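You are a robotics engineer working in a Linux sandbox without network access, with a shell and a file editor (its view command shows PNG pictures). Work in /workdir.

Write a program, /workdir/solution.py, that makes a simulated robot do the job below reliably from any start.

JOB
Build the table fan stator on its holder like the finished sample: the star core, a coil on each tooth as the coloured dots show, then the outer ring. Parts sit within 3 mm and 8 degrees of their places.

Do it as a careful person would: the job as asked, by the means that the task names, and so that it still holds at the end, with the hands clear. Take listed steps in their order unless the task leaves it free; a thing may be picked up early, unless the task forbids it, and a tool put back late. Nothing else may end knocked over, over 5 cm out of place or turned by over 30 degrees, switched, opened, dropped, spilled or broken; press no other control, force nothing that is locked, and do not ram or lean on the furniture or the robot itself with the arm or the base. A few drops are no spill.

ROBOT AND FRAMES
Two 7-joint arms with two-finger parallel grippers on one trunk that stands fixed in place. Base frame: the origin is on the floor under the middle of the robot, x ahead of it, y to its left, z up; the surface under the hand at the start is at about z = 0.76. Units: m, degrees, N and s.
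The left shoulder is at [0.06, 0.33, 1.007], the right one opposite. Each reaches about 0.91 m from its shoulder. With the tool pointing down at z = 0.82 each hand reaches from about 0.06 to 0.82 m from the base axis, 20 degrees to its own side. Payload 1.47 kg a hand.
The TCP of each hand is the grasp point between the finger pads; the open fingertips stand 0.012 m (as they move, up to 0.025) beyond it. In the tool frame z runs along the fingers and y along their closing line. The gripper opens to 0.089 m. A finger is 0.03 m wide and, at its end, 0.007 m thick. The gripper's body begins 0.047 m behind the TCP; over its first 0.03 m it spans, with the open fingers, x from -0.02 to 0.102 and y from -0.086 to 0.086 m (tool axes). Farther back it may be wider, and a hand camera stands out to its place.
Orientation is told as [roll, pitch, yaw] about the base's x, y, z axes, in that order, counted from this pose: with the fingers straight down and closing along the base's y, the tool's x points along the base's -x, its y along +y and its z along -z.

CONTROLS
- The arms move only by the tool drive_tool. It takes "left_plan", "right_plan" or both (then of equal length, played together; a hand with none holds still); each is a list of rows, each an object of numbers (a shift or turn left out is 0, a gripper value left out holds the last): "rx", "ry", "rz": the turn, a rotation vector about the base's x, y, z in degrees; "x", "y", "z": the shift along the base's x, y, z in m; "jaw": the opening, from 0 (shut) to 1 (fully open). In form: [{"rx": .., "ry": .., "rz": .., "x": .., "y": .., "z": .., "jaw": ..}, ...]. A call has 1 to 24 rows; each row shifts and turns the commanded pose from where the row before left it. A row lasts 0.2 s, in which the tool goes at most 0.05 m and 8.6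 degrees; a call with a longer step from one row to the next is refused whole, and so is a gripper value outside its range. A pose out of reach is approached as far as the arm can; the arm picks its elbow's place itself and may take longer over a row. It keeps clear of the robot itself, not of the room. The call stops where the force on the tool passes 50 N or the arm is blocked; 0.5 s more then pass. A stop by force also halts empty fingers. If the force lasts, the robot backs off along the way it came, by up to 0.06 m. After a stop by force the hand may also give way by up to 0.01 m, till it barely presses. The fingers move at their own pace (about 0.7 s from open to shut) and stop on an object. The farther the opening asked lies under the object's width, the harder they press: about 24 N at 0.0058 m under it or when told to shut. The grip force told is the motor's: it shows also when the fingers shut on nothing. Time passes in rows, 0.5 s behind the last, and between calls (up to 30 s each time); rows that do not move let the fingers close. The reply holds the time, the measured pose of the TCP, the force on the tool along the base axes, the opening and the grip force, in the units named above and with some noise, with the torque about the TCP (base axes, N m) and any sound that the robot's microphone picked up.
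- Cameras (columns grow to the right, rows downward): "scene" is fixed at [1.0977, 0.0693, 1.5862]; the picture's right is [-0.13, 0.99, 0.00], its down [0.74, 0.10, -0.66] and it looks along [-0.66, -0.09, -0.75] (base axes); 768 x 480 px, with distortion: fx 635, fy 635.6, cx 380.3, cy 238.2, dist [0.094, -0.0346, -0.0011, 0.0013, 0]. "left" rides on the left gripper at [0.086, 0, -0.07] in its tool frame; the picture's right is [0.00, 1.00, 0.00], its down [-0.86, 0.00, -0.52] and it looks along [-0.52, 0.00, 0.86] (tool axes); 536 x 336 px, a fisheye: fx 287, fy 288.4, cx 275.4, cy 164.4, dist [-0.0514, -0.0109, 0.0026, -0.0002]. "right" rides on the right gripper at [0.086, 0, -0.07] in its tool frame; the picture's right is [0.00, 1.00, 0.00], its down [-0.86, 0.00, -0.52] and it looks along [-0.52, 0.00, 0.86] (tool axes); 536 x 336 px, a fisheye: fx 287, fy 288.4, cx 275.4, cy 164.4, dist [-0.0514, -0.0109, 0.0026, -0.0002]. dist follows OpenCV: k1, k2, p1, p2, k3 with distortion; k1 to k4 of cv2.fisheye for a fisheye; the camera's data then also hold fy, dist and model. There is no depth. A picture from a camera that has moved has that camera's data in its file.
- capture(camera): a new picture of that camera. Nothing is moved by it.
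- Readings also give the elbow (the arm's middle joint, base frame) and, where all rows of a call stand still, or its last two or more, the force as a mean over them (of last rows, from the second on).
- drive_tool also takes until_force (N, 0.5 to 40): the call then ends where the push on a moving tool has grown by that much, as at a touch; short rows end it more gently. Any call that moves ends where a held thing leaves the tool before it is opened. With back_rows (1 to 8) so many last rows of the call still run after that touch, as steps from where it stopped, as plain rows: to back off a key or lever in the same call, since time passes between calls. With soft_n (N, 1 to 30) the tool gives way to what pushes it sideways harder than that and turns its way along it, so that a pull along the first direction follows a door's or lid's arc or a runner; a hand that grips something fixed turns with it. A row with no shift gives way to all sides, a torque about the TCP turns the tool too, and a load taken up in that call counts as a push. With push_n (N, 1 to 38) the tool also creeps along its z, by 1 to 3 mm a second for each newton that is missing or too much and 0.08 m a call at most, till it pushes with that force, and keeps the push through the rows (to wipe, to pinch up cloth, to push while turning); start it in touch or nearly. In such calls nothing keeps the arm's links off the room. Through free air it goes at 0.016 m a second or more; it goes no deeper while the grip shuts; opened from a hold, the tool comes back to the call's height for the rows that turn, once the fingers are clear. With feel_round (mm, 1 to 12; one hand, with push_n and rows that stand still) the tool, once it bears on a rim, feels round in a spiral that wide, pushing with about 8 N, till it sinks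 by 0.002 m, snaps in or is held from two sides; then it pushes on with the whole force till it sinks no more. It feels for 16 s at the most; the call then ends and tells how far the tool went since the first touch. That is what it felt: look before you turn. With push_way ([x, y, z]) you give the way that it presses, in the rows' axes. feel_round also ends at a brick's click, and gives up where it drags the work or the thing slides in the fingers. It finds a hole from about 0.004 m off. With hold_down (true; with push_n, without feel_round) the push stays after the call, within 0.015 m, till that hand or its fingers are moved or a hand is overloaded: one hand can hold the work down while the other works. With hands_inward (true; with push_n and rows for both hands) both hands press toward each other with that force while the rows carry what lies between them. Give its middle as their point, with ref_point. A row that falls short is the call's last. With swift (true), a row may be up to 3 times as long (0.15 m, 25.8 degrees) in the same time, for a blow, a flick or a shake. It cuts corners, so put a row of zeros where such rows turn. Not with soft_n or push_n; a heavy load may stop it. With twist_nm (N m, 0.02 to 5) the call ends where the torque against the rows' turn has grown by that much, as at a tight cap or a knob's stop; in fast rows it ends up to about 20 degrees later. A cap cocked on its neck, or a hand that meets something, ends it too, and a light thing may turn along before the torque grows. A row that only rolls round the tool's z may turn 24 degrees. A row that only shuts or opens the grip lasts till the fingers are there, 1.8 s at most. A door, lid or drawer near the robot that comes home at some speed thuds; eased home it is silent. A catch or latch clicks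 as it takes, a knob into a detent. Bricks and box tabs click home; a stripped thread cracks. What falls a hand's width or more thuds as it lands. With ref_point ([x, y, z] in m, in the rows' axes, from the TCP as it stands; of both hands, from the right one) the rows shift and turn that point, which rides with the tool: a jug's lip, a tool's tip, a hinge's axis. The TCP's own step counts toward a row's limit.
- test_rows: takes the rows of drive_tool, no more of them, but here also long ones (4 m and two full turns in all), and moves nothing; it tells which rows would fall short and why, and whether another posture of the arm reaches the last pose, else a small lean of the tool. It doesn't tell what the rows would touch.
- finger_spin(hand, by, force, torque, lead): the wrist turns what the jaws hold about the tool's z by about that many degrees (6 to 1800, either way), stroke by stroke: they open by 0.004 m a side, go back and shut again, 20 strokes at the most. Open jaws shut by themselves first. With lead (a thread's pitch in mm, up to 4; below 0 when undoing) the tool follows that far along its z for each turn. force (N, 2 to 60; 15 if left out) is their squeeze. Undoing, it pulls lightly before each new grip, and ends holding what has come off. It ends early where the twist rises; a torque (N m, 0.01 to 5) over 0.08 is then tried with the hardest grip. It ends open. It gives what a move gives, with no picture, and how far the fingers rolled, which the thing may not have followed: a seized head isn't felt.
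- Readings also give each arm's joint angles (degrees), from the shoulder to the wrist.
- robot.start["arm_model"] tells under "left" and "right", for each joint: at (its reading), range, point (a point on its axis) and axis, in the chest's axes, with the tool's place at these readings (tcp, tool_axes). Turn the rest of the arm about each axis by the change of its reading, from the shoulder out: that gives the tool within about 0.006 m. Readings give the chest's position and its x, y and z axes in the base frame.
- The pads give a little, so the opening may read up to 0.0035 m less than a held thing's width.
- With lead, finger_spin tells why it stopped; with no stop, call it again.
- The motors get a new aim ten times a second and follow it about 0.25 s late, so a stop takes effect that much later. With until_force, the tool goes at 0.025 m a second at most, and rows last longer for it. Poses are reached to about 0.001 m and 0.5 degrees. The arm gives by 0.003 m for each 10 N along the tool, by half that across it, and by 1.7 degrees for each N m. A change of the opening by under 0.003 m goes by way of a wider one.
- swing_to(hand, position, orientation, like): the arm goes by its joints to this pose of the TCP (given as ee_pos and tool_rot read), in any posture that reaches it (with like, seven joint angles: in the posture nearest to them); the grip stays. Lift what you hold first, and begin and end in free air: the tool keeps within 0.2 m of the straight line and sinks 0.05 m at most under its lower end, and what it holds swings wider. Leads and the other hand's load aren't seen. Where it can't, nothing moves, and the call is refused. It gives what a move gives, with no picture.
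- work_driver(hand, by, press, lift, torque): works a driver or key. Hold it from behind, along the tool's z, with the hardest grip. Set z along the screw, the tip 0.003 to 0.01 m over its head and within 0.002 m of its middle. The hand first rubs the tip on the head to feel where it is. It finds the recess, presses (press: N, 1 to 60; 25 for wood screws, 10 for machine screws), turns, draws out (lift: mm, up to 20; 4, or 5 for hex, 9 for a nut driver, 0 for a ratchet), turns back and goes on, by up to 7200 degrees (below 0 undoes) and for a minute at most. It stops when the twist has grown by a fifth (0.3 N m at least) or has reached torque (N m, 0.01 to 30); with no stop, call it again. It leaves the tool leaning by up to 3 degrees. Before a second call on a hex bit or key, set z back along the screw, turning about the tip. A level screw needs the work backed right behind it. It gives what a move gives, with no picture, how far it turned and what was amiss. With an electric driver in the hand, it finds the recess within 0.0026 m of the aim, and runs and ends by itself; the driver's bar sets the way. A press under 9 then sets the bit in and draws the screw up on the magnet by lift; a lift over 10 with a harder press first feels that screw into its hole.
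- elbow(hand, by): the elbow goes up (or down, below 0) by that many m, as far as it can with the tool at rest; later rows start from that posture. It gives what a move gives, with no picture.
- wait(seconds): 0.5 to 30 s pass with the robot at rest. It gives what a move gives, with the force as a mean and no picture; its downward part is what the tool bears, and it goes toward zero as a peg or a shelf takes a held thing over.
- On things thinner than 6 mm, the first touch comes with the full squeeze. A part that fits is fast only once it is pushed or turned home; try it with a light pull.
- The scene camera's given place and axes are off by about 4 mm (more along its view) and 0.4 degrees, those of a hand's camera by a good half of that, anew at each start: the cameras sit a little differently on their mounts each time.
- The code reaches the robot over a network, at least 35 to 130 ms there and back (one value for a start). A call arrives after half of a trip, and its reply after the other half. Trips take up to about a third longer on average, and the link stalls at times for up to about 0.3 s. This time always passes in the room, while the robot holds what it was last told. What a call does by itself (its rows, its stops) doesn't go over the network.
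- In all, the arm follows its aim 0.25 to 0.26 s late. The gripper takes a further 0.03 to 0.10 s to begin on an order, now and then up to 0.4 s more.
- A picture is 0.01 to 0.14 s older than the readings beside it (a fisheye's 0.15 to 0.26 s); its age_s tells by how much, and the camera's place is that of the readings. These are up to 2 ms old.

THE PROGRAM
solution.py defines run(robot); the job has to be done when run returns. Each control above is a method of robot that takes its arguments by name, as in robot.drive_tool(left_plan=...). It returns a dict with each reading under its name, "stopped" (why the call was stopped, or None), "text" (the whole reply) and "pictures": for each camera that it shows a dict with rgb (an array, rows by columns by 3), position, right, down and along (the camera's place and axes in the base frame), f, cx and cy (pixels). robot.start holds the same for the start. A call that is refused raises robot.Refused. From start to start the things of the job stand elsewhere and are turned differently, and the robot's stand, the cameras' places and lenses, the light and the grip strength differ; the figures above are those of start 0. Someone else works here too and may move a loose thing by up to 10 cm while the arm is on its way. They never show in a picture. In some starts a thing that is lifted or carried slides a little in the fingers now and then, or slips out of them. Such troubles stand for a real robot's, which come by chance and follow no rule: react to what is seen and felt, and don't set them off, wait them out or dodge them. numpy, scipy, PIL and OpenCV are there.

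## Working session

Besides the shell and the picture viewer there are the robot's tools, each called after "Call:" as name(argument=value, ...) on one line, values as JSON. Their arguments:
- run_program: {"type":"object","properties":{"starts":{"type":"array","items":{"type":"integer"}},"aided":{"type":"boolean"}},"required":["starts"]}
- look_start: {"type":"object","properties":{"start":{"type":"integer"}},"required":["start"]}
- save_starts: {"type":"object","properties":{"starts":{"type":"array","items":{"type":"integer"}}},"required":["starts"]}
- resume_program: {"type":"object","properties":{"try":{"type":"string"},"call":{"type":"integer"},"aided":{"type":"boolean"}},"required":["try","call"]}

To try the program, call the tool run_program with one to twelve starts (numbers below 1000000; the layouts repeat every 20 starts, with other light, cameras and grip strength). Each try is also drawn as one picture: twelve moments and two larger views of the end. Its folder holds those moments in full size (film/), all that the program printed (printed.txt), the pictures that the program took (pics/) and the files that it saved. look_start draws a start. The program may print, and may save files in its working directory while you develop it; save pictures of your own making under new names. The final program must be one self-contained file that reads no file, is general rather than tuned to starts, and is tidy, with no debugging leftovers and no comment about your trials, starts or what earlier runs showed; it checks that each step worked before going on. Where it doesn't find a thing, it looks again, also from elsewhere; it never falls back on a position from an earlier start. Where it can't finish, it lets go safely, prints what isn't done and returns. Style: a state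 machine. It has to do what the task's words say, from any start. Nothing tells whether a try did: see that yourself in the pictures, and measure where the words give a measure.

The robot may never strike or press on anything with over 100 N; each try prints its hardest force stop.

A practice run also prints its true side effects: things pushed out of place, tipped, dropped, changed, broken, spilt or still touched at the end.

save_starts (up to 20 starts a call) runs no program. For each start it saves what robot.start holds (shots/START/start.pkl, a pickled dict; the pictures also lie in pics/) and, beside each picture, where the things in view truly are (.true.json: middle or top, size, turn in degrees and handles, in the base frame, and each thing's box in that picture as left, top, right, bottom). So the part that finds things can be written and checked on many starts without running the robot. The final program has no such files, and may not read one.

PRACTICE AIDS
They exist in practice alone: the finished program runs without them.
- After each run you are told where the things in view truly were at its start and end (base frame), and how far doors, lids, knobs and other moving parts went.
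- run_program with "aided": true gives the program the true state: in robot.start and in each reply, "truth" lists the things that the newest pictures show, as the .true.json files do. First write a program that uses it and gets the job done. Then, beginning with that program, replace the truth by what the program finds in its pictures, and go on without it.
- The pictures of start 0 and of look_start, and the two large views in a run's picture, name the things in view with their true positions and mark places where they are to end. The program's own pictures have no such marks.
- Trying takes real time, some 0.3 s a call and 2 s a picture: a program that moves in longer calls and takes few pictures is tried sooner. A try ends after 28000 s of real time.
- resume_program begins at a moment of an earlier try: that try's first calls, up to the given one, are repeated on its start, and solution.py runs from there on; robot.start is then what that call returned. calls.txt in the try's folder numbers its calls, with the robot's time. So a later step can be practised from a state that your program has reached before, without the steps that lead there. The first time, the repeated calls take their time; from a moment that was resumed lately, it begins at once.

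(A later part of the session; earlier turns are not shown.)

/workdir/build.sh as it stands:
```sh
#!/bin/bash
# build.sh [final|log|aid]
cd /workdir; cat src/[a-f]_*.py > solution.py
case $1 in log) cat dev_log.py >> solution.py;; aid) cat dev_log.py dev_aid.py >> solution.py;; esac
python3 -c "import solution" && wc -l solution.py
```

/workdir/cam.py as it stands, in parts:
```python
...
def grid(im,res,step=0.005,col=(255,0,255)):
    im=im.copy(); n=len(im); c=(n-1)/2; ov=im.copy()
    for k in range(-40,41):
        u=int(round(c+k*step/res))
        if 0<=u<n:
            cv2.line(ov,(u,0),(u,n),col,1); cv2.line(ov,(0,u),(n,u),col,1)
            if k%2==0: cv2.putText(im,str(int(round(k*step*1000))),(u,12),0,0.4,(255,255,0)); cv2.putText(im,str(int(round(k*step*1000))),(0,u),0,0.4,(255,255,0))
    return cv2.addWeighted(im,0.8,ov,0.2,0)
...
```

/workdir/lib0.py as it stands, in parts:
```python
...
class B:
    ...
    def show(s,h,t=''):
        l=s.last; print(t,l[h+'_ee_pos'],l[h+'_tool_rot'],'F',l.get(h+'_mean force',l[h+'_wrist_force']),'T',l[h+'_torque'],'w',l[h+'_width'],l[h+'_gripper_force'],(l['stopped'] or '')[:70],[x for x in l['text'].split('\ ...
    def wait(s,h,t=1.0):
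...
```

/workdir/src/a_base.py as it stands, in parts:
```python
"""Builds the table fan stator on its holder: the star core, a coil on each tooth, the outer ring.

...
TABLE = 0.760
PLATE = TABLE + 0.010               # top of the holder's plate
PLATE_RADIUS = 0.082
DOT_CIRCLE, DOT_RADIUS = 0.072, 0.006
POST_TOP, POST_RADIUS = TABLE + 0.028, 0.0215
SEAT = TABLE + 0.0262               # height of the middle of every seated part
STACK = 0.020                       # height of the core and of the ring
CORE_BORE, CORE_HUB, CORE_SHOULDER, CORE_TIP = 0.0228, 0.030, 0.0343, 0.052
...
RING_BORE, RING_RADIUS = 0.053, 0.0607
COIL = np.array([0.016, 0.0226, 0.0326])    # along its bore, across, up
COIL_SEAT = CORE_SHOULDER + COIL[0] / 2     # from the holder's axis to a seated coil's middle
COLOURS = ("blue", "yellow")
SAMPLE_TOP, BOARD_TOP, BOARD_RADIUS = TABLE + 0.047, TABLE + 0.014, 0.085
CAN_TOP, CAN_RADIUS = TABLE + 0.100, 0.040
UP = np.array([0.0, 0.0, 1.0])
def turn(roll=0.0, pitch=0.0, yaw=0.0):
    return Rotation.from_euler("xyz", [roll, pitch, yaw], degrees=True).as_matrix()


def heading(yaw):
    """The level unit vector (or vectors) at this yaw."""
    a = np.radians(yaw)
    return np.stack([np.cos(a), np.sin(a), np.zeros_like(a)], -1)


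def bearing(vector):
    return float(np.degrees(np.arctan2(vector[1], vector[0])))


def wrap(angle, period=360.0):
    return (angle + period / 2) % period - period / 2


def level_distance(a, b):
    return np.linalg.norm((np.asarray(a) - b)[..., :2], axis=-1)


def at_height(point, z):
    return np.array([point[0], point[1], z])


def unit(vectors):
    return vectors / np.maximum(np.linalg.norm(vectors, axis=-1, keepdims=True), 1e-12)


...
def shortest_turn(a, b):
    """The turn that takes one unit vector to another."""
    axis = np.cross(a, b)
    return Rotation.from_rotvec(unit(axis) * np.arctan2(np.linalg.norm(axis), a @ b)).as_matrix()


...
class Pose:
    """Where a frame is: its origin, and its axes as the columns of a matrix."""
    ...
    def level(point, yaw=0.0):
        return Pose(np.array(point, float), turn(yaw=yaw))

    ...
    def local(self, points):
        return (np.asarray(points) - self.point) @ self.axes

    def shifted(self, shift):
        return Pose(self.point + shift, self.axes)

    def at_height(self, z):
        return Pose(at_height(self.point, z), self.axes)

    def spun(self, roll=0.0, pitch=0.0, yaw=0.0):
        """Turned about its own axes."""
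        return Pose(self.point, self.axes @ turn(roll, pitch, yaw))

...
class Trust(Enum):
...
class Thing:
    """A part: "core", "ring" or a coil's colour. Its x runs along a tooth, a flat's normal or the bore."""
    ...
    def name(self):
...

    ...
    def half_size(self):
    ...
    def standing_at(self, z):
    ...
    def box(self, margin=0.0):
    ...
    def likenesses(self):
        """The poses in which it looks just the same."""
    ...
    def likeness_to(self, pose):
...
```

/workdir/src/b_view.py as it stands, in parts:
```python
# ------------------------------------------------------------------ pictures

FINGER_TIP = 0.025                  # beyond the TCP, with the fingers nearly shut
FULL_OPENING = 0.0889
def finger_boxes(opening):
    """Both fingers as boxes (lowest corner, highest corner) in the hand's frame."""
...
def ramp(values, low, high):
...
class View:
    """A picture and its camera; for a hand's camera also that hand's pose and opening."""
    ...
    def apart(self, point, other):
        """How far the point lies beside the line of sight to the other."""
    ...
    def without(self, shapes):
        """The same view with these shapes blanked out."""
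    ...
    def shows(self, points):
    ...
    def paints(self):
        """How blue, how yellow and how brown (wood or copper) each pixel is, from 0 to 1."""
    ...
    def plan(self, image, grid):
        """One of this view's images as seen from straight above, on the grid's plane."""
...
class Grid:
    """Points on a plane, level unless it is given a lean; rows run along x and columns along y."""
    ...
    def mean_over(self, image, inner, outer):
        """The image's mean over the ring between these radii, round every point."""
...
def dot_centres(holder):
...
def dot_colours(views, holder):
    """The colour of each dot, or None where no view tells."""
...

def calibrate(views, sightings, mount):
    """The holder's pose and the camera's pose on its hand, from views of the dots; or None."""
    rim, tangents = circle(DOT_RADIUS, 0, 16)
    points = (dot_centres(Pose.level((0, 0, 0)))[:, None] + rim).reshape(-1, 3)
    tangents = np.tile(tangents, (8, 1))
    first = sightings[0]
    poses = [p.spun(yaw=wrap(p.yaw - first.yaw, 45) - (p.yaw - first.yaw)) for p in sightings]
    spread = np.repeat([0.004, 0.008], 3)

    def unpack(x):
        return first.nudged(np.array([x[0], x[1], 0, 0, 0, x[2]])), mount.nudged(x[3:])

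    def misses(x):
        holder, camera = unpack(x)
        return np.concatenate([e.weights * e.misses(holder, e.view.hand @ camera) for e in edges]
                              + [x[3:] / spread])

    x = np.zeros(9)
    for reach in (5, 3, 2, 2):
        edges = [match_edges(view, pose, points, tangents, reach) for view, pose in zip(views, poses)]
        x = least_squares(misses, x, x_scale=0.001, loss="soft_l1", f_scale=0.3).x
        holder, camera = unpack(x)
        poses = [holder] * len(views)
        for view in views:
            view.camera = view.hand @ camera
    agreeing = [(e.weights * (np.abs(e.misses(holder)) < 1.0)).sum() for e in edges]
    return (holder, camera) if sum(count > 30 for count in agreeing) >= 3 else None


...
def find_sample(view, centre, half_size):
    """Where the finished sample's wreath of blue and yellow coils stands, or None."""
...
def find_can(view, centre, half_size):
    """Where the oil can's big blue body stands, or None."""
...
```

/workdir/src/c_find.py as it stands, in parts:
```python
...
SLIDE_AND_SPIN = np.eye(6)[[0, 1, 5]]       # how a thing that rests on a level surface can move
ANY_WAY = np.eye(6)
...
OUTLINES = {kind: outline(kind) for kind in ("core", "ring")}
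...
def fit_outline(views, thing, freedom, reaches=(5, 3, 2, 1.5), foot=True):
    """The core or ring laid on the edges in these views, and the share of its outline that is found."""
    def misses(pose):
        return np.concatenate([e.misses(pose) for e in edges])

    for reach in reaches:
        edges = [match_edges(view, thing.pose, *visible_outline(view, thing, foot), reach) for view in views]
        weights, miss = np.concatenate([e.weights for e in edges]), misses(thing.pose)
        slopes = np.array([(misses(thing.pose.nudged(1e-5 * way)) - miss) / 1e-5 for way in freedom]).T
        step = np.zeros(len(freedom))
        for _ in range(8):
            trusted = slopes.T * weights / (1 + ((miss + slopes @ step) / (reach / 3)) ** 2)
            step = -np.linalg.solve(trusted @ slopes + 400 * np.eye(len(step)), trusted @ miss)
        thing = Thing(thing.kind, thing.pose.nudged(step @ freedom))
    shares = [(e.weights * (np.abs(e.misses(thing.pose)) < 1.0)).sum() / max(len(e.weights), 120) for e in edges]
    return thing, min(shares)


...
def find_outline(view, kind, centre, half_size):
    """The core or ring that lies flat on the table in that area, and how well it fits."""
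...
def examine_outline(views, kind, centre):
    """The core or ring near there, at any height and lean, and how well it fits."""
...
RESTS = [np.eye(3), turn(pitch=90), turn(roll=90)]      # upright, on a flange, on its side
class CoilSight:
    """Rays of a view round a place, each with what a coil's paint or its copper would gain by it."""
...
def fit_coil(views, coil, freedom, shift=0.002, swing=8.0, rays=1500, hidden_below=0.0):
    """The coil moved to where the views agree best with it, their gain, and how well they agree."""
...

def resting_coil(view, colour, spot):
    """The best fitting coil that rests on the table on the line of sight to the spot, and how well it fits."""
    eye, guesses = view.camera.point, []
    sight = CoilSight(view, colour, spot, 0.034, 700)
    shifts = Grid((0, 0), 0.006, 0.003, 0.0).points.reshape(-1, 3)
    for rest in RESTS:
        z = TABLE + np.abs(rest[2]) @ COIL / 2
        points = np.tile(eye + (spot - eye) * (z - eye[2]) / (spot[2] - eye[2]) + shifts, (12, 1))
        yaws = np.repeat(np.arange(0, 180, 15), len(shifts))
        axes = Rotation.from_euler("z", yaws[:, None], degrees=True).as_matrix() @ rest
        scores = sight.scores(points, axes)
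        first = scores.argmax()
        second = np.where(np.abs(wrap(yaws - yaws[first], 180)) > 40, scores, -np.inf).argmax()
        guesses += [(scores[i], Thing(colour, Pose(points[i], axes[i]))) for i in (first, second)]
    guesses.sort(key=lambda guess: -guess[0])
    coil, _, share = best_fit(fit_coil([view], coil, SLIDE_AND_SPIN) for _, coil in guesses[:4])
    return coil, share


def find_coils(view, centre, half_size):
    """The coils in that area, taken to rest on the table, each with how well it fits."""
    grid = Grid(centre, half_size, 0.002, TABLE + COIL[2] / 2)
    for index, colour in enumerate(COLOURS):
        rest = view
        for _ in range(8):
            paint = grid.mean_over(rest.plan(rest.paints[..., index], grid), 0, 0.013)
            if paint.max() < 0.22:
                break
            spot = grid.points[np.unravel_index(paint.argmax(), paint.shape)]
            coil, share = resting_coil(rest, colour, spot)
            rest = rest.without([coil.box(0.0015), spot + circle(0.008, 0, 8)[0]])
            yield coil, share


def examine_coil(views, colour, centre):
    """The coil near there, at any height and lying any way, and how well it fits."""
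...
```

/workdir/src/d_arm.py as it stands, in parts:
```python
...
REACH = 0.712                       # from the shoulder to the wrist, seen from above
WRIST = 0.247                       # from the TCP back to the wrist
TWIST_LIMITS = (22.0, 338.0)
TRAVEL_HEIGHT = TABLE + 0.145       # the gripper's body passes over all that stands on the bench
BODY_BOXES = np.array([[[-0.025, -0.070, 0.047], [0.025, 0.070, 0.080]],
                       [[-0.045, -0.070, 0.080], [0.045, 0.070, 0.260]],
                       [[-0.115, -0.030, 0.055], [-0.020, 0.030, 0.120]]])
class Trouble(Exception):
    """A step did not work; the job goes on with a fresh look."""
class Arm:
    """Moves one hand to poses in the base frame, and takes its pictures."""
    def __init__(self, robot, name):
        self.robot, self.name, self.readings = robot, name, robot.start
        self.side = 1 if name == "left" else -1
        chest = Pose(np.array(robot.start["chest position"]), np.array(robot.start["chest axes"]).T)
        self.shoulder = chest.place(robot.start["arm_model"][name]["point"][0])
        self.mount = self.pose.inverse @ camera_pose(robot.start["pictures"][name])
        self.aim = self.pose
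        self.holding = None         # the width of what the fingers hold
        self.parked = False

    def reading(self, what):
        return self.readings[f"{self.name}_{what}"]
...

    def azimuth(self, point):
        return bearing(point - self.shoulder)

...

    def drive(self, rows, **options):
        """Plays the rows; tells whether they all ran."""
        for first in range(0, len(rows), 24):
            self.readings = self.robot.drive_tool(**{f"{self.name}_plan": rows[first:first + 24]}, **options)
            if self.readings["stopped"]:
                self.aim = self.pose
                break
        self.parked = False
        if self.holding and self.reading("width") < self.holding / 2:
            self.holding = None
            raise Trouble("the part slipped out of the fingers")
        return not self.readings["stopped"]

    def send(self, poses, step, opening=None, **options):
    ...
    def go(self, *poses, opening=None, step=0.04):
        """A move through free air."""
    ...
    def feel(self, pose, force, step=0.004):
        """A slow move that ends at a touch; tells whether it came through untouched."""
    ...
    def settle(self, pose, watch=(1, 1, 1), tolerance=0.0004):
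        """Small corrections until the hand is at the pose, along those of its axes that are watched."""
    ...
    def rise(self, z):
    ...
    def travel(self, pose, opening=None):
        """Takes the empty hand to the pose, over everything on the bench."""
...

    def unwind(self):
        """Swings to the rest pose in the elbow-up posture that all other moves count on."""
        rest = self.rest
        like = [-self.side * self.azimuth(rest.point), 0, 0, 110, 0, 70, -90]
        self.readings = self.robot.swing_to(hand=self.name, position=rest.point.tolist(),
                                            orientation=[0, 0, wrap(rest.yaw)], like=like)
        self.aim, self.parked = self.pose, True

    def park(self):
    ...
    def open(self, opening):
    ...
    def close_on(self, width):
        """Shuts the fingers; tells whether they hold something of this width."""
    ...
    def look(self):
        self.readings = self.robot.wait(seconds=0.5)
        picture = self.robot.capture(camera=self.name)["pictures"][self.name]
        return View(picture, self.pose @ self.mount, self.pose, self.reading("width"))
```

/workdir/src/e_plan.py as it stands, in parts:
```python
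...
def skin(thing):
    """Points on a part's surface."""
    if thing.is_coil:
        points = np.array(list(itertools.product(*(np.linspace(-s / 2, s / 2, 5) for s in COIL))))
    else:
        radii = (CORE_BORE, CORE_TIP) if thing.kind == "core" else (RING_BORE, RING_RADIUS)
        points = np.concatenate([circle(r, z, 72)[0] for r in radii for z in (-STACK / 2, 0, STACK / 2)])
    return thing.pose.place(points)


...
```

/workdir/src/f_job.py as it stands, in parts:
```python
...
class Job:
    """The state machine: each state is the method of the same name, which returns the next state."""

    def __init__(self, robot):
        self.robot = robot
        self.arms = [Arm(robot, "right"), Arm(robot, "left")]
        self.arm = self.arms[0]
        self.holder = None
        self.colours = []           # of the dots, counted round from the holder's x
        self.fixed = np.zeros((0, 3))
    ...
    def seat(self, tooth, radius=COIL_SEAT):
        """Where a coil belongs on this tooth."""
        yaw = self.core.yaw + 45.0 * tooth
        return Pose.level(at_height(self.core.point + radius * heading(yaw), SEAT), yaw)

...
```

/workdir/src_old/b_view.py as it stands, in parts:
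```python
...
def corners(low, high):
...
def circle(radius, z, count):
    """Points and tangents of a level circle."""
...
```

```bash
cd /workdir && python3 - <<'E'
p='/workdir/src/c_find.py'; s=open(p).read()
s=s.replace('def resting_coil(view, colour, spot):','def resting_coil(view, colour, spot, rests):').replace('for rest in RESTS:','for rest in rests:')
s=s.replace('''def find_coils(view, centre, half_size):''','''def find_coils(view, centre, half_size, rests):''')
s=s.replace('''        rest = view
        for _ in range(8):
            paint = grid.mean_over(rest.plan(rest.paints[..., index], grid), 0, 0.013)''','''        for _ in range(8):
            paint = grid.mean_over(view.plan(view.paints[..., index], grid), 0, 0.013)''')
s=s.replace('''resting_coil(rest, colour, spot)
            rest = rest.without(''','''resting_coil(view, colour, spot, rests)
            view = view.without(''')
open(p,'w').write(s)
E
git -C /workdir status >/dev/null 2>&1; mv src/d_arm.py src/e_arm.py; mv src/e_plan.py src/f_plan.py; mv src/f_job.py src/g_job.py
sed -i 's/\[a-f\]_/[a-g]_/' build.sh; sed -i 's/\[a-c\]_/[a-g]_/' dv.py
cat > src/d_bench.py <<'E'
# ------------------------------------------------------------------ what is known of the bench

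CLOSE = 0.25                        # from this near, a view tells how a coil lies
HOME = 0.002                        # a seated part lies no farther than this from its place


def column(centre, radius, top):
    """Points on the side and the top of something round that stands on the table."""
    rings = [(radius, z) for z in np.arange(top, TABLE, -0.008)] + [(r, top) for r in np.arange(0.001, radius, 0.01)]
    return np.concatenate([circle(r, z, int(r / 0.0008) + 1)[0] for r, z in rings]) + at_height(centre, 0)


def skin(thing):
    """Points on a part's surface."""
    if thing.is_coil:
        points = np.array(list(itertools.product(*(np.linspace(-s / 2, s / 2, 5) for s in COIL))))
    else:
        points = np.concatenate([OUTLINES[thing.kind][0] + z * UP for z in (-STACK / 2, 0, STACK / 2)])
    return thing.pose.place(points)


class Bench:
    """Where the holder, the sample, the can and the parts are, and how far the stator has got."""

    def __init__(self):
        self.holder = self.sample = self.can = None
        self.colours = [None] * 8   # of the dots, counted round from the holder's x
        self.loose = []
        self.core = self.ring = None
        self.filled = set()

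    # -- the stator

    def seat(self, tooth, radius=COIL_SEAT):
        """Where a coil belongs on this tooth."""
        yaw = self.core.yaw + 45.0 * tooth
        return Pose.level(self.core.point + radius * heading(yaw), yaw)

    def open_teeth(self, colour):
        return [tooth for tooth in range(8) if tooth not in self.filled and self.colours[tooth] == colour]

    def seated(self):
        coils = [Thing(self.colours[tooth], self.seat(tooth)) for tooth in self.filled]
        return coils + ([Thing("core", self.core)] if self.core else [])

    def due(self):
        """The kinds of part that go on next."""
        if not self.core:
            return ("core",)
        return tuple(filter(self.open_teeth, COLOURS)) or ("ring",)

    def place_of(self, kind):
        """Where the core or the ring belongs."""
        return Thing(kind, (self.core or self.holder).at_height(SEAT))

    def offset(self, thing):
        """The core's or the ring's pose against its place."""
        place = self.place_of(thing.kind).pose
        return place.inverse @ thing.likeness_to(place)

    def is_home(self, thing):
        offset = self.offset(thing)
        return (np.abs(offset.point).max() < HOME and offset.tilt < 2
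                and abs(wrap(offset.yaw)) < (2.5 if thing.kind == "core" else 6))

    def is_wedged(self, thing):
        """Whether the core or the ring has started to go on and then stuck."""
        offset = self.offset(thing)
        mouth = POST_TOP if thing.kind == "core" else SEAT + STACK / 2
        return (level_distance(offset.point, 0) < 0.005 and offset.point[2] > 0.001
                and thing.foot < mouth - 0.002 and abs(wrap(offset.yaw)) < 6)

    def tooth_in(self, coil):
        """The open tooth whose tip is inside this coil, or None."""
        for tooth in self.open_teeth(coil.kind):
            offset = self.seat(tooth).inverse @ coil.likeness_to(self.seat(tooth))
            along, across, up = np.abs(offset.point)
            if along < CORE_TIP - CORE_SHOULDER and max(across, up) < 0.004 and offset.axes[0, 0] > 0.94:
                return tooth
        return None

    def coil_is_home(self, views, tooth):
        seat = self.seat(tooth)
        coil, _, share = fit_coil(views, Thing(self.colours[tooth], seat), SLIDE_AND_SPIN,
                                  rays=3000, hidden_below=SEAT + 0.009)
        return share > 0.2 and level_distance(coil.pose.point, seat.point) < HOME

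    # -- the loose parts

    def of_kind(self, kind):
        return [thing for thing in self.loose if thing.kind == kind]

    def missing(self):
        """The kinds of thing that have not all been found."""
        wanted = {"core": not self.core, "ring": not self.ring, **{c: len(self.open_teeth(c)) for c in COLOURS}}
        return ([kind for kind, count in wanted.items() if len(self.of_kind(kind)) < count]
                + [name for name in ("sample", "can") if getattr(self, name) is None])

    def forget(self, thing):
        self.loose = [other for other in self.loose if other is not thing]

    def bare(self, view, coils):
        """The view without these coils and without all blue and yellow that is no loose coil."""
        shapes = [dot + circle(DOT_RADIUS + 0.0015, 0, 12)[0] for dot in dot_centres(self.holder)]
        shapes += [coil.box(0.0012) for coil in [*coils, *self.seated()] if coil.is_coil]
        if self.sample is not None:
            shapes.append(column(self.sample, RING_RADIUS + 0.002, SAMPLE_TOP))
        if self.can is not None:
            shapes.append(column(self.can, CAN_RADIUS + 0.035, CAN_TOP + 0.02))
        return view.without(shapes)

    def note_fixtures(self, view, centre, half_size):
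        if self.can is None:
            self.can = find_can(view, centre, half_size)
        if self.sample is None:
            self.sample = find_sample(view.without([column(self.holder.point, PLATE_RADIUS, SAMPLE_TOP)]),
                                      centre, half_size)

    def note(self, view, centre, half_size):
        """Takes in the loose parts that the view shows in that area."""
        examined = [thing for thing in self.loose if thing.trust is Trust.EXAMINED]
        view = self.bare(view, examined)
        close = np.linalg.norm(view.camera.point - at_height(centre, TABLE)) < CLOSE
        for coil, share in find_coils(view, centre, half_size, RESTS if close else RESTS[:1]):
            sure = not close or (share > 0.3 and coil.pose.tilt < 1)
            if view.shows(skin(coil)).mean() > 0.6:
                self.add(view, coil, sure, PLATE_RADIUS + 0.008)
        for kind in ("ring",) if self.core else ("core", "ring"):
            if all(thing.kind != kind for thing in examined):
                thing, share = find_outline(view, kind, centre, half_size)
                if share > 0.45:
                    self.add(view, thing, share > 0.6, PLATE_RADIUS + thing.half_size[0] - 0.005)

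    def add(self, view, thing, sure, off_plate):
        twins = [other for other in self.of_kind(thing.kind)
                 if not thing.is_coil or view.apart(other.pose.point, thing.pose.point) < 0.014]
        if sure and level_distance(thing.pose.point, self.holder.point) > off_plate:
            self.loose = [other for other in self.loose if other not in twins] + [thing]
        elif not twins:
            self.loose.append(replace(thing, trust=Trust.GUESSED))

    def find_again(self, view, thing):
        """The thing as a close view shows it, if it is still about where it was."""
        if thing.trust is Trust.EXAMINED:
            if thing.is_coil:
                share = CoilSight(view, thing.kind, thing.pose.point, 0.024, 1500).share(thing.pose) + 0.3
            else:
                share = fit_outline([view], thing, SLIDE_AND_SPIN, reaches=(1.5,))[1]
            if share > 0.35:
                return thing
        self.forget(thing)
        self.note(view, thing.pose.point, 0.12)
        return next((other for other in self.of_kind(thing.kind) if other.trust is Trust.SEEN
                     and level_distance(other.pose.point, thing.pose.point) < 0.012), None)

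    def examine(self, views, guess):
        """The thing that was guessed, measured in views from several sides; or None."""
        if guess.is_coil:
            known = [thing for thing in self.loose if thing.trust is not Trust.GUESSED]
            thing, share = examine_coil([self.bare(view, known) for view in views], guess.kind, guess.pose.point)
        else:
            thing, share = examine_outline(views, guess.kind, guess.pose.point)
        return replace(thing, trust=Trust.EXAMINED) if share > (0.05 if guess.is_coil else 0.4) else None

    # -- what is in the way

    def solids(self, but=None):
        """Points on everything that the hand must not hit."""
        points = [column(self.holder.point, PLATE_RADIUS, PLATE), column(self.holder.point, POST_RADIUS, POST_TOP)]
        if self.sample is not None:
            points += [column(self.sample, RING_RADIUS, SAMPLE_TOP), column(self.sample, BOARD_RADIUS, BOARD_TOP)]
        if self.can is not None:
            points.append(column(self.can, CAN_RADIUS, CAN_TOP))
        return np.concatenate(points + [skin(thing) for thing in self.loose + self.seated() if thing is not but])

    def clutter(self):
        """Points on what the hand had better keep away from: the can's handle and spout, the back of the bench."""
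        points = [Grid(self.holder.point + (0.25, 0, 0), (0.02, 0.5), 0.02, z).points.reshape(-1, 3)
                  for z in TABLE + np.arange(0.02, 0.11, 0.02)]
        if self.can is not None:
            points += [column(self.can, 0.08, CAN_TOP + 0.03)[::4], column(self.can, 0.03, CAN_TOP + 0.09)[::4]]
        return np.concatenate(points)


E
python3 - <<'E'
p='/workdir/src/e_arm.py'; s=open(p).read()
a=s.index('    def azimuth(self'); b=s.index('    def drive(self')
s=s[:a]+'''    def to_wrist(self, pose):
        return pose.place(WRIST * UP) - self.shoulder

    def stretch(self, pose):
        return level_distance(self.to_wrist(pose), 0)

    def twist(self, pose):
        """How far the last joint is wound from its stop, about."""
        return (self.side * (pose.yaw - bearing(self.to_wrist(pose)))) % 360

    def twisted(self, point, twist):
        """The fingers-down pose at this point with the last joint wound so far."""
        return Pose.level(point, bearing(point - self.shoulder) + self.side * twist)

    def reaches(self, pose):
        return 0.25 < self.stretch(pose) < REACH and abs(self.twist(pose) - 180) < TWIST_RANGE - 0.7 * pose.tilt

    def nearest(self, pose):
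        """The pose within easy reach that is nearest to this one."""
        excess = max(0.0, self.stretch(pose) - (REACH - 0.005))
        pose = pose.shifted(-excess * heading(bearing(self.to_wrist(pose))))
        twist = self.twist(pose) - 180
        return Pose(pose.point, turn(yaw=self.side * (np.clip(twist, -TWIST_RANGE, TWIST_RANGE) - twist)) @ pose.axes)

    # -- moving

    def between(self, start, end, least):
        """At least so many even steps from one pose to another; the last joint never passes its stop."""
        yaws = [bearing(self.to_wrist(pose)) + self.side * self.twist(pose) for pose in (start, end)]
        if abs(wrap(yaws[1] - yaws[0])) < 10:
            yaws[1] = yaws[0] + wrap(yaws[1] - yaws[0])
        leans = [Rotation.from_matrix(turn(yaw=-yaw) @ pose.axes).as_rotvec(degrees=True)
                 for yaw, pose in zip(yaws, (start, end))]
        swing = np.hypot(yaws[1] - yaws[0], np.linalg.norm(leans[1] - leans[0]))
        count = int(np.ceil(max(least, swing / 8.0, 1))) + 1
        axes = (Rotation.from_euler("z", np.linspace(*yaws, count)[:, None], degrees=True)
                * Rotation.from_rotvec(np.linspace(*leans, count), degrees=True))
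        return [Pose(*parts) for parts in zip(np.linspace(start.point, end.point, count), axes.as_matrix())]

    def rows(self, start, end, step):
        poses = self.between(start, end, np.linalg.norm(end.point - start.point) / step)
        steps = ((*(b.point - a.point), *Rotation.from_matrix(b.axes @ a.axes.T).as_rotvec(degrees=True))
                 for a, b in zip(poses, poses[1:]))
        return [dict(zip(("x", "y", "z", "rx", "ry", "rz"), map(float, step))) for step in steps]

'''+s[b:]
s=s.replace("TWIST_LIMITS = (22.0, 338.0)","TWIST_RANGE = 158.0                 # of the last joint, to either side of its middle")
s=s.replace('''        self.parked = False

    def reading''','''        self.calibrated = self.parked = False

    def reading''')
s=s.replace("like = [-self.side * self.azimuth(rest.point),","like = [-self.side * bearing(self.to_wrist(rest)),")
s=s.replace('''        if self.holding and self.reading("width") < self.holding / 2:
            self.holding = None
            raise Trouble("the part slipped out of the fingers")
        return not self.readings["stopped"]
''','''        self.mind_grip()
        return not self.readings["stopped"]

    def mind_grip(self):
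        if self.holding and self.reading("width") < self.holding / 2:
            self.holding = None
            raise Trouble("the part slipped out of the fingers")
''')
s=s.replace('''        picture = self.robot.capture(camera=self.name)["pictures"][self.name]
        return View(picture, self.pose @ self.mount, self.pose, self.reading("width"))
''','''        self.mind_grip()
        picture = self.robot.capture(camera=self.name)["pictures"][self.name]
        return View(picture, self.pose @ self.mount, self.pose, self.reading("width"))

    def look_from(self, pose, opening=FULL_OPENING):
        self.travel(self.nearest(pose), opening)
        return self.look()

    def look_round(self, point, offsets):
        """Views of the point from four sides, each from the next of these offsets in the hand's frame."""
        hands = [self.twisted(point, twist) for twist in (45, 135, 225, 315)]
        if self.twist(self.aim) > 180:
            hands.reverse()
        return [self.look_from(hand.shifted(hand.axes @ offset)) for hand, offset in zip(hands, itertools.cycle(offsets))]
''')
open(p,'w').write(s)
E
cat > src/f_plan.py <<'E'
# ------------------------------------------------------------------ choosing how to move a part

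HOVER = TABLE + 0.054               # where a part's underside waits over the stator
COIL_ENTRY = 0.0635                 # a coil is set on the plate this far out, then slid inward
PITCH_LIMITS = (-22.0, 58.0)        # of a hand that is down at the table; below 0 its camera dips
BLOCKED = 100.0


@dataclass(frozen=True, eq=False)
class Grasp:
    held: Pose                      # the part in the hand's frame
    width: float                    # of what lies between the fingers
    opening: float                  # of the fingers on their way down
    cost: float = 0.0


GRASPS = {
    "core": [Grasp(Pose.level((0, side * 0.0345, z)), 0.0345, 0.046, cost)
             for side in (1, -1) for z, cost in ((-0.022, 0.0), (-0.028, 4.0))],
    "ring": [Grasp(Pose.level((0, side * 0.0565, -0.021)), 0.008, 0.026) for side in (1, -1)],
    **dict.fromkeys(COLOURS, [Grasp(Pose.level((-0.011, 0, -0.0287), yaw), COIL[1], 0.033, cost)
                              for yaw, cost in ((0, 0.0), (180, 1.5))]),
}


@dataclass(frozen=True, eq=False)
class Move:
    cost: float
    arm: Arm
    thing: Thing
    start: Pose                     # that one of its likenesses which the grasp refers to
    grasp: Grasp
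    goal: Pose = None               # where the carry ends; None for a coil that only has to be pushed
    tooth: int = None               # for a coil; None where it is only to be stood on the table

    @property
    def pick(self):
        return self.start @ self.grasp.held.inverse


def cheapest(moves):
    return min((move for move in moves if move.cost < BLOCKED), key=lambda move: move.cost, default=None)


def gap(frame, boxes, points):
    """The least distance from boxes in this frame to the points or to the table."""
    middles, halves = frame.place(boxes.mean(1)), (boxes[:, 1] - boxes[:, 0]) / 2
    above_table = (middles[:, 2] - halves @ np.abs(frame.axes[2])).min() - TABLE
    points = frame.local(points)
    points = points[((points > boxes.min((0, 1)) - 0.03) & (points < boxes.max((0, 1)) + 0.03)).all(1)][:, None]
    outside = np.maximum(np.maximum(boxes[:, 0] - points, points - boxes[:, 1]), 0)
    return np.linalg.norm(outside, axis=-1).min(initial=above_table)


def skirting(start, end, centre):
    """The corners after the start of a level way that goes round a stator and not over it."""
    way = at_height(end - start, 0)
    nearest = start + way * np.clip((centre - start) @ way / max(way @ way, 1e-9), 0, 1)
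    if level_distance(nearest, centre) > 0.06 or min(level_distance([start, end], centre)) < 0.06:
        return [end]
    corner = at_height(centre, start[2]) + 0.09 * heading(bearing(nearest - centre))
    return skirting(start, corner, centre) + skirting(corner, end, centre)


class Planner:
    """Weighs the ways of moving one part, with the bench as it is known now."""

    def __init__(self, bench, arms, thing):
        self.bench, self.arms, self.thing = bench, arms, thing
        self.solids, self.clutter = bench.solids(but=thing), bench.clutter()

    def cost(self, arm, hand, opening):
        """What speaks against putting the hand there; BLOCKED where it would hit or not reach."""
        if not arm.reaches(hand):
            return BLOCKED
        fingers, body = gap(hand, finger_boxes(opening), self.solids), gap(hand, BODY_BOXES, self.solids)
        strain = (ramp(arm.stretch(hand), 0.64, REACH) + ramp(abs(arm.twist(hand) - 180), 140, 160) / 2
                  + 6 * ramp(-hand.axes[:, 2] @ unit(arm.to_wrist(hand)), 0.3, 0.8))
        return (strain + 3 * ramp(fingers, 0.008, 0.001) + 4 * ramp(body, 0.03, 0.006)
                + 8 * ramp(gap(hand, BODY_BOXES, self.clutter), 0.03, 0.0) + BLOCKED * (fingers < 0.001 or body < 0.006))

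    def moves(self, starts, grasp, goals, tooth=None):
        """Every way of taking the part with this grasp from one of the starts to one of the goals."""
        def open_to(arm, poses, opening):
            hands = [pose @ grasp.held.inverse for pose in poses]
            costs = [self.cost(arm, hand, opening) for hand in hands]
            return [entry for entry in zip(costs, poses, hands) if entry[0] < BLOCKED]

        for arm in self.arms:
            picks = open_to(arm, starts, grasp.opening)
            places = open_to(arm, goals, grasp.width + 0.005) if picks else []
            for (a, start, pick), (b, goal, place) in itertools.product(picks, places):
                effort = (3 * level_distance(start.point, goal.point) + 0.3 * arm.parked
                          + abs(arm.twist(pick) - arm.twist(place)) / 360)
                yield Move(a + b + effort + grasp.cost, arm, self.thing, start, grasp, goal, tooth)

    def to_stator(self, tooth=None):
        """The best move that takes the part straight to its place, or None."""
        thing, bench = self.thing, self.bench
        place = Thing(thing.kind, bench.seat(tooth, COIL_ENTRY)) if thing.is_coil else bench.place_of(thing.kind)
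        place = Thing(thing.kind, place.standing_at(HOVER))
        starts = [pose for pose in thing.likenesses() if pose.tilt < (12 if thing.is_coil else 35)]
        goals = [place.pose] if thing.is_coil else place.likenesses()
        return cheapest(move for grasp in GRASPS[thing.kind] for move in self.moves(starts, grasp, goals, tooth))

    def along_tooth(self, tooth):
        """The best hold for pushing home a coil that is already on its tooth, or None."""
        start = self.bench.seat(tooth, level_distance(self.thing.pose.point, self.bench.core.point))
        grasps = [replace(grasp, opening=grasp.width + 0.005) for grasp in GRASPS[self.thing.kind]]
        moves = [Move(0.0, arm, self.thing, start, grasp, None, tooth) for arm in self.arms for grasp in grasps]
        return cheapest(replace(move, cost=self.cost(move.arm, move.pick, move.grasp.width) + move.grasp.cost)
                        for move in moves)

    def free_spots(self):
        """The nearest places on the table that are clear all round and that both hands reach."""
        spots = Grid(self.bench.holder.point, (0.1, 0.25), 0.025, TABLE).points.reshape(-1, 3)
        spots = [spot for spot in spots if level_distance(self.solids, spot).min() > 0.032
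                 and level_distance(self.clutter, spot).min() > 0.05
                 and all(level_distance(arm.shoulder, spot) < REACH - 0.02 for arm in self.arms)]
        return sorted(spots, key=lambda spot: level_distance(spot, self.thing.pose.point))[:16:2]

    def any_grasps(self):
        """Grasps across either short side of a coil that lies any way, each with the coil's pose in it."""
        coil = self.thing
        for axis, sign, pitch in itertools.product((0, 1), (1, -1), (PITCH_LIMITS[0], 0, 25, PITCH_LIMITS[1])):
            line = sign * coil.pose.axes[:, axis]
            if abs(line[2]) < 0.72:
                axes = turn(pitch=pitch, yaw=bearing(line) - 90)
                start = Pose(coil.pose.point, shortest_turn(line, axes[:, 1]) @ coil.pose.axes)
                hand = Pose(start.point + FINGER_TIP * axes[:, 2], axes)
                tip = hand.place(corners(*finger_boxes(COIL[axis])[0]))[:, 2].min()
                for lift, room in itertools.product((0.0, 0.004), (0.012, 0.006)):
                    held = hand.shifted((max(0.0, coil.foot + 0.003 - tip) + lift) * UP).inverse @ start
                    opening = COIL[axis] + room + 0.02 * abs(line[2])
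                    yield start, Grasp(held, COIL[axis], opening, 500 * lift + 200 * (0.012 - room) + 10 * abs(line[2]))

    def to_table(self):
        """The best move that stands a coil upright on a free spot, or None."""
        options = []
        for start, grasp in self.any_grasps():
            up = grasp.held.axes[:, 2]
            upright = wrap(np.degrees(np.arctan2(-up[0], up[2])) - 18, 180) + 18
            pitch = np.clip(upright, *PITCH_LIMITS)
            cost = min(self.cost(arm, start @ grasp.held.inverse, grasp.opening) for arm in self.arms) + grasp.cost
            if abs(upright - pitch) < 16 and cost < BLOCKED:
                options.append((cost + abs(pitch) / 60, start, grasp, pitch))
        spots, moves = self.free_spots(), []
        for _, start, grasp, pitch in sorted(options, key=lambda option: option[0])[:5]:
            poses = [Pose(spot, turn(pitch=pitch, yaw=yaw) @ grasp.held.axes) for spot in spots for yaw in range(0, 360, 45)]
            moves += self.moves([start], grasp, [Thing(self.thing.kind, pose).standing_at(TABLE) for pose in poses])
        return cheapest(moves)

    def route(self, arm, held, end):
        """Hand poses that carry the part to the end pose, no higher than what lies below calls for."""
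        start = arm.aim @ held
        way = [start.point, end.point]
        for centre in (self.bench.holder.point, self.bench.sample):
            if centre is not None:
                way = way[:1] + [corner for a, b in zip(way, way[1:]) for corner in skirting(a, b, centre)]
        lengths = np.concatenate([[0], np.cumsum(level_distance(way[1:], np.array(way[:-1])) + 1e-6)])
        hands = arm.between(arm.aim, end @ held.inverse, lengths[-1] / 0.02)
        points = np.array([np.interp(np.linspace(0, lengths[-1], len(hands)), lengths, axis) for axis in np.transpose(way)]).T
        hands = [Pose(point, hand.axes @ held.axes) @ held.inverse for point, hand in zip(points, hands)]
        hands[1:-1] = map(arm.nearest, hands[1:-1])
        heights = [self.clear_height(hand, held, arm.holding) for hand in hands]
        heights[0], heights[-1] = max(heights[0], hands[0].point[2] + 0.012), max(heights[-1], hands[-1].point[2])
        heights = np.max([heights, heights[:1] + heights[:-1], heights[1:] + heights[-1:]], axis=0)
        heights = np.minimum(np.maximum.accumulate(heights), np.maximum.accumulate(heights[::-1])[::-1])
        return [hand.at_height(z) for hand, z in zip(hands, heights)]

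    def clear_height(self, hand, held, width):
        """The lowest height at which the hand and its load pass this place."""
        load = np.array([[-self.thing.half_size, self.thing.half_size]])
        room = 0.008 if self.thing.is_coil else 0.012
        hand = hand.shifted((TABLE + 0.015 - Thing(self.thing.kind, hand @ held).foot) * UP)
        while hand.point[2] < TRAVEL_HEIGHT and (
                min(gap(hand @ held, load, self.solids), gap(hand, finger_boxes(width), self.solids)) < room
                or min(gap(hand, BODY_BOXES, points) for points in (self.solids, self.clutter)) < 0.012):
            hand = hand.shifted(0.006 * UP)
        return hand.point[2]


E
cat > src/g_job.py <<'E'
# ------------------------------------------------------------------ the job

PATIENCE = 25                       # fresh starts in a row that seat no part
VANTAGES = (((-0.075, 0.20), 25), ((-0.02, 0.0), 90), ((0.0, 0.27), 180), ((-0.12, 0.12), 300))


class State(Enum):
    READY_ARMS = auto()
    FIND_HOLDER = auto()
    CALIBRATE = auto()
    CHOOSE = auto()
    SEARCH = auto()
    EXAMINE = auto()
    CHECK_COILS = auto()
    APPROACH = auto()
    GRASP = auto()
    CARRY = auto()
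    STAND_COIL = auto()
    LAND_COIL = auto()
    PUSH_COIL = auto()
    LOWER_ON = auto()
    PRESS_HOME = auto()
    RECOVER = auto()
    FINISH = auto()
    END = auto()


class Job:
    """The state machine: each state is the method of the same name, which returns the next state."""

    def __init__(self, robot):
        self.robot, self.bench = robot, Bench()
        self.arms = [Arm(robot, "right"), Arm(robot, "left")]
        self.arm = self.arms[0]
        self.holder_views = self.views_of_bench()
        self.move = None
        self.held = None            # the pose in the hand's frame of the part that is out of the bench's list
        self.subject = None         # the part to be examined or pressed
        self.coils_checked = False
        self.most_seated = self.idle = self.searches = 0

    def run(self):
        state = State.READY_ARMS
        while state is not State.END:
            try:
                state = getattr(self, state.name.lower())()
            except (Trouble, self.robot.Refused) as trouble:
                print(f"{state.name.lower().replace('_', ' ')}: {trouble}")
                self.idle += 1
                state = State.RECOVER if self.idle < PATIENCE + 3 else State.END
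        self.report()

    def use(self, arm):
        if arm is not self.arm:
            self.arm.park()
        self.arm = arm
        return arm

    def planner(self, thing):
        return Planner(self.bench, self.arms, thing)

    # -- finding things

    def ready_arms(self):
        for arm in self.arms:
            arm.unwind()
        return State.CHOOSE

    def views_of_bench(self):
        """Ways of getting one more view in which the holder may be."""
        views = [lambda picture=picture: View(picture) for picture in self.robot.start["pictures"].values()]
        views.append(lambda: View(self.robot.capture(camera="scene")["pictures"]["scene"]))
        views += [lambda arm=arm, x=x: self.use(arm).look_from(arm.twisted(np.array([x, arm.side * 0.1, 1.05]), 30))
                  for x in (0.42, 0.55) for arm in self.arms]
        return itertools.cycle(views)

    def find_holder(self):
        self.bench.holder = find_holder(next(self.holder_views)())
        return State.CHOOSE

    def calibrate(self):
        """Measures the holder, its dots' colours and one hand's camera together."""
        bench = self.bench
        arm = self.use(next(arm for arm in self.arms if not arm.calibrated))
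        views = arm.look_round(bench.holder.point, [(0.02, -0.05, 0.135), (0.045, 0.01, 0.075),
                                                    (0.02, 0.05, 0.135), (0.045, -0.01, 0.075)])
        found = calibrate(views, bench.holder, arm.mount)
        if not found or not all(dot_colours(views, found[0])):
            bench.holder = None
            raise Trouble("the holder's dots were not made out")
        bench.holder, arm.mount = found
        bench.colours, arm.calibrated = dot_colours(views, bench.holder), True
        self.survey(arm, *VANTAGES[0])
        return State.CHOOSE

    def survey(self, arm, offset, twist):
        """Takes in this arm's side of the bench from high up."""
        middle = self.bench.holder.point
        view = arm.look_from(arm.twisted(middle + (offset[0], arm.side * offset[1], 0.27), twist))
        area = middle + (-0.01, arm.side * 0.18, 0), (0.19, 0.28)
        self.bench.note_fixtures(view, *area)
        self.bench.note(view, *area)

    def search(self):
        arm = self.arms[self.searches % 2]
        self.searches += 1
        self.survey(self.use(arm), *VANTAGES[(self.searches - 1) // 2])
        return State.CHOOSE

    def look_round(self, point):
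        arm = min(self.arms, key=lambda arm: level_distance(arm.shoulder, point) + 0.1 * arm.parked)
        return self.use(arm).look_round(at_height(point, TRAVEL_HEIGHT), [(0.01, 0.0, 0.0)])

    def examine(self):
        """Measures a part that may lie anyhow; this is also how the core and the ring count as seated."""
        bench = self.bench
        views = self.look_round(self.subject.pose.point)
        bench.forget(self.subject)
        thing = bench.examine(views, self.subject)
        if thing and not thing.is_coil and thing.kind in bench.due() and bench.is_home(thing):
            place = bench.place_of(thing.kind).pose.spun(yaw=wrap(bench.offset(thing).yaw))
            setattr(bench, thing.kind, place)
            bench.filled = {tooth for tooth in bench.filled if bench.coil_is_home(views, tooth)}
        elif thing:
            bench.loose.append(thing)
        return State.CHOOSE

    def check_coils(self):
        """No coil may stand proud when the ring comes."""
        views = self.look_round(self.bench.holder.point)
        for tooth in range(8):
            if not self.bench.coil_is_home(views, tooth):
                self.bench.filled.discard(tooth)
                self.bench.loose.append(Thing(self.bench.colours[tooth], self.bench.seat(tooth), Trust.GUESSED))
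        self.coils_checked = len(self.bench.filled) == 8
        return State.CHOOSE

    # -- choosing

    def choose(self):
        bench = self.bench
        self.idle += 1
        if len(bench.seated()) > self.most_seated:
            self.most_seated, self.idle, self.searches = len(bench.seated()), 0, 0
        if bench.ring or self.idle > PATIENCE:
            return State.FINISH
        if bench.holder is None:
            return State.FIND_HOLDER
        if not all(arm.calibrated for arm in self.arms):
            return State.CALIBRATE
        self.subject = next((thing for thing in bench.loose if thing.trust is Trust.GUESSED), None)
        if self.subject:
            return State.EXAMINE
        if bench.missing() and self.searches < 2 * len(VANTAGES):
            return State.SEARCH
        due = [thing for thing in bench.loose if thing.kind in bench.due()]
        if not due:
            return State.FINISH
        if due[0].is_coil:
            self.move = self.coil_move(due)
        elif bench.is_wedged(due[0]):
            self.subject = due[0]
            return State.PRESS_HOME
        elif bench.core and not self.coils_checked:
            return State.CHECK_COILS
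        else:
            self.move = self.planner(due[0]).to_stator()
        if self.move:
            return State.APPROACH
        bench.loose = [replace(thing, trust=Trust.GUESSED) if thing is due[self.idle % len(due)] else thing
                       for thing in bench.loose]
        return State.CHOOSE

    def coil_move(self, coils):
        """Coils that have gone astray come first; the others are shared out among the teeth."""
        bench, planners = self.bench, [self.planner(coil) for coil in coils]
        for coil, planner in zip(coils, planners):
            tooth = bench.tooth_in(coil)
            move = planner.along_tooth(tooth) if tooth is not None else coil.pose.tilt > 12 and planner.to_table()
            if move:
                return move
        moves = {(i, tooth): planner.to_stator(tooth) for i, planner in enumerate(planners)
                 for tooth in bench.open_teeth(planner.thing.kind) if bench.tooth_in(planner.thing) is None}
        costs = np.full((len(coils), 8), 10 * BLOCKED)
        for pair, move in moves.items():
            costs[pair] = move.cost if move else BLOCKED
        shared_out = filter(None, map(moves.get, zip(*linear_sum_assignment(costs))))
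        return cheapest(shared_out) or cheapest(filter(None, (planner.to_table() for planner in planners)))

    # -- fetching

    def approach(self):
        """Two looks on the way down, since the part may have been moved meanwhile."""
        arm = self.use(self.move.arm)
        for lift, ahead in ((0.070, 0.02), (0.030, 0.0)):
            move = self.move
            above = move.pick.shifted(lift * UP + ahead * heading(move.pick.yaw))
            thing = self.bench.find_again(arm.look_from(above, move.grasp.opening), move.thing)
            if thing is None:
                arm.rise(TRAVEL_HEIGHT)
                return State.CHOOSE
            if thing is not move.thing:
                self.move = replace(move, thing=thing, start=thing.likeness_to(move.start))
                if self.planner(thing).cost(arm, self.move.pick, move.grasp.opening) > min(move.cost + 1, BLOCKED - 1):
                    return State.CHOOSE
        return State.GRASP

    def grasp(self):
        arm, move = self.arm, self.move
        arm.go(move.pick.at_height(arm.aim.point[2]))
        self.bench.forget(move.thing)
        self.held = arm.pose.inverse @ move.start
        through = arm.feel(move.pick, force=5)
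        if through:
            arm.settle(move.pick, tolerance=0.0006)
        self.held = arm.pose.inverse @ move.start
        if not through or not arm.close_on(move.grasp.width):
            raise Trouble(f"the fingers did not get round the {move.thing.name}")
        self.held = Pose(np.where((True, False, True), self.held.point, move.grasp.held.point), move.grasp.held.axes)
        return State.CARRY if move.goal else State.PUSH_COIL

    def hand_for(self, pose):
        return pose @ self.held.inverse

    def carry(self):
        arm, move = self.arm, self.move
        lifted, *way = self.planner(move.thing).route(arm, self.held, move.goal)
        arm.go(lifted, step=0.015)
        arm.go(*way, step=0.03)
        if not move.thing.is_coil:
            return State.LOWER_ON
        return State.STAND_COIL if move.tooth is None else State.LAND_COIL

    def measure_grip(self):
        """Looks at the part over its place; tells whether it still sits in the fingers as it did."""
        self.arm.go(self.hand_for(self.move.goal), step=0.015)
        view = self.arm.look()
        thing = Thing(self.move.thing.kind, view.hand @ self.held)
        if thing.is_coil:
            x, y, z = view.hand.axes.T
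            freedom = np.array([[*x, 0, 0, 0], [*z, 0, 0, 0], [0, 0, 0, *y]])
            seen, _, share = fit_coil([view], thing, freedom, 0.003, 12.0, rays=3000)
            shift = view.apart(seen.pose.point, thing.pose.point)
        else:
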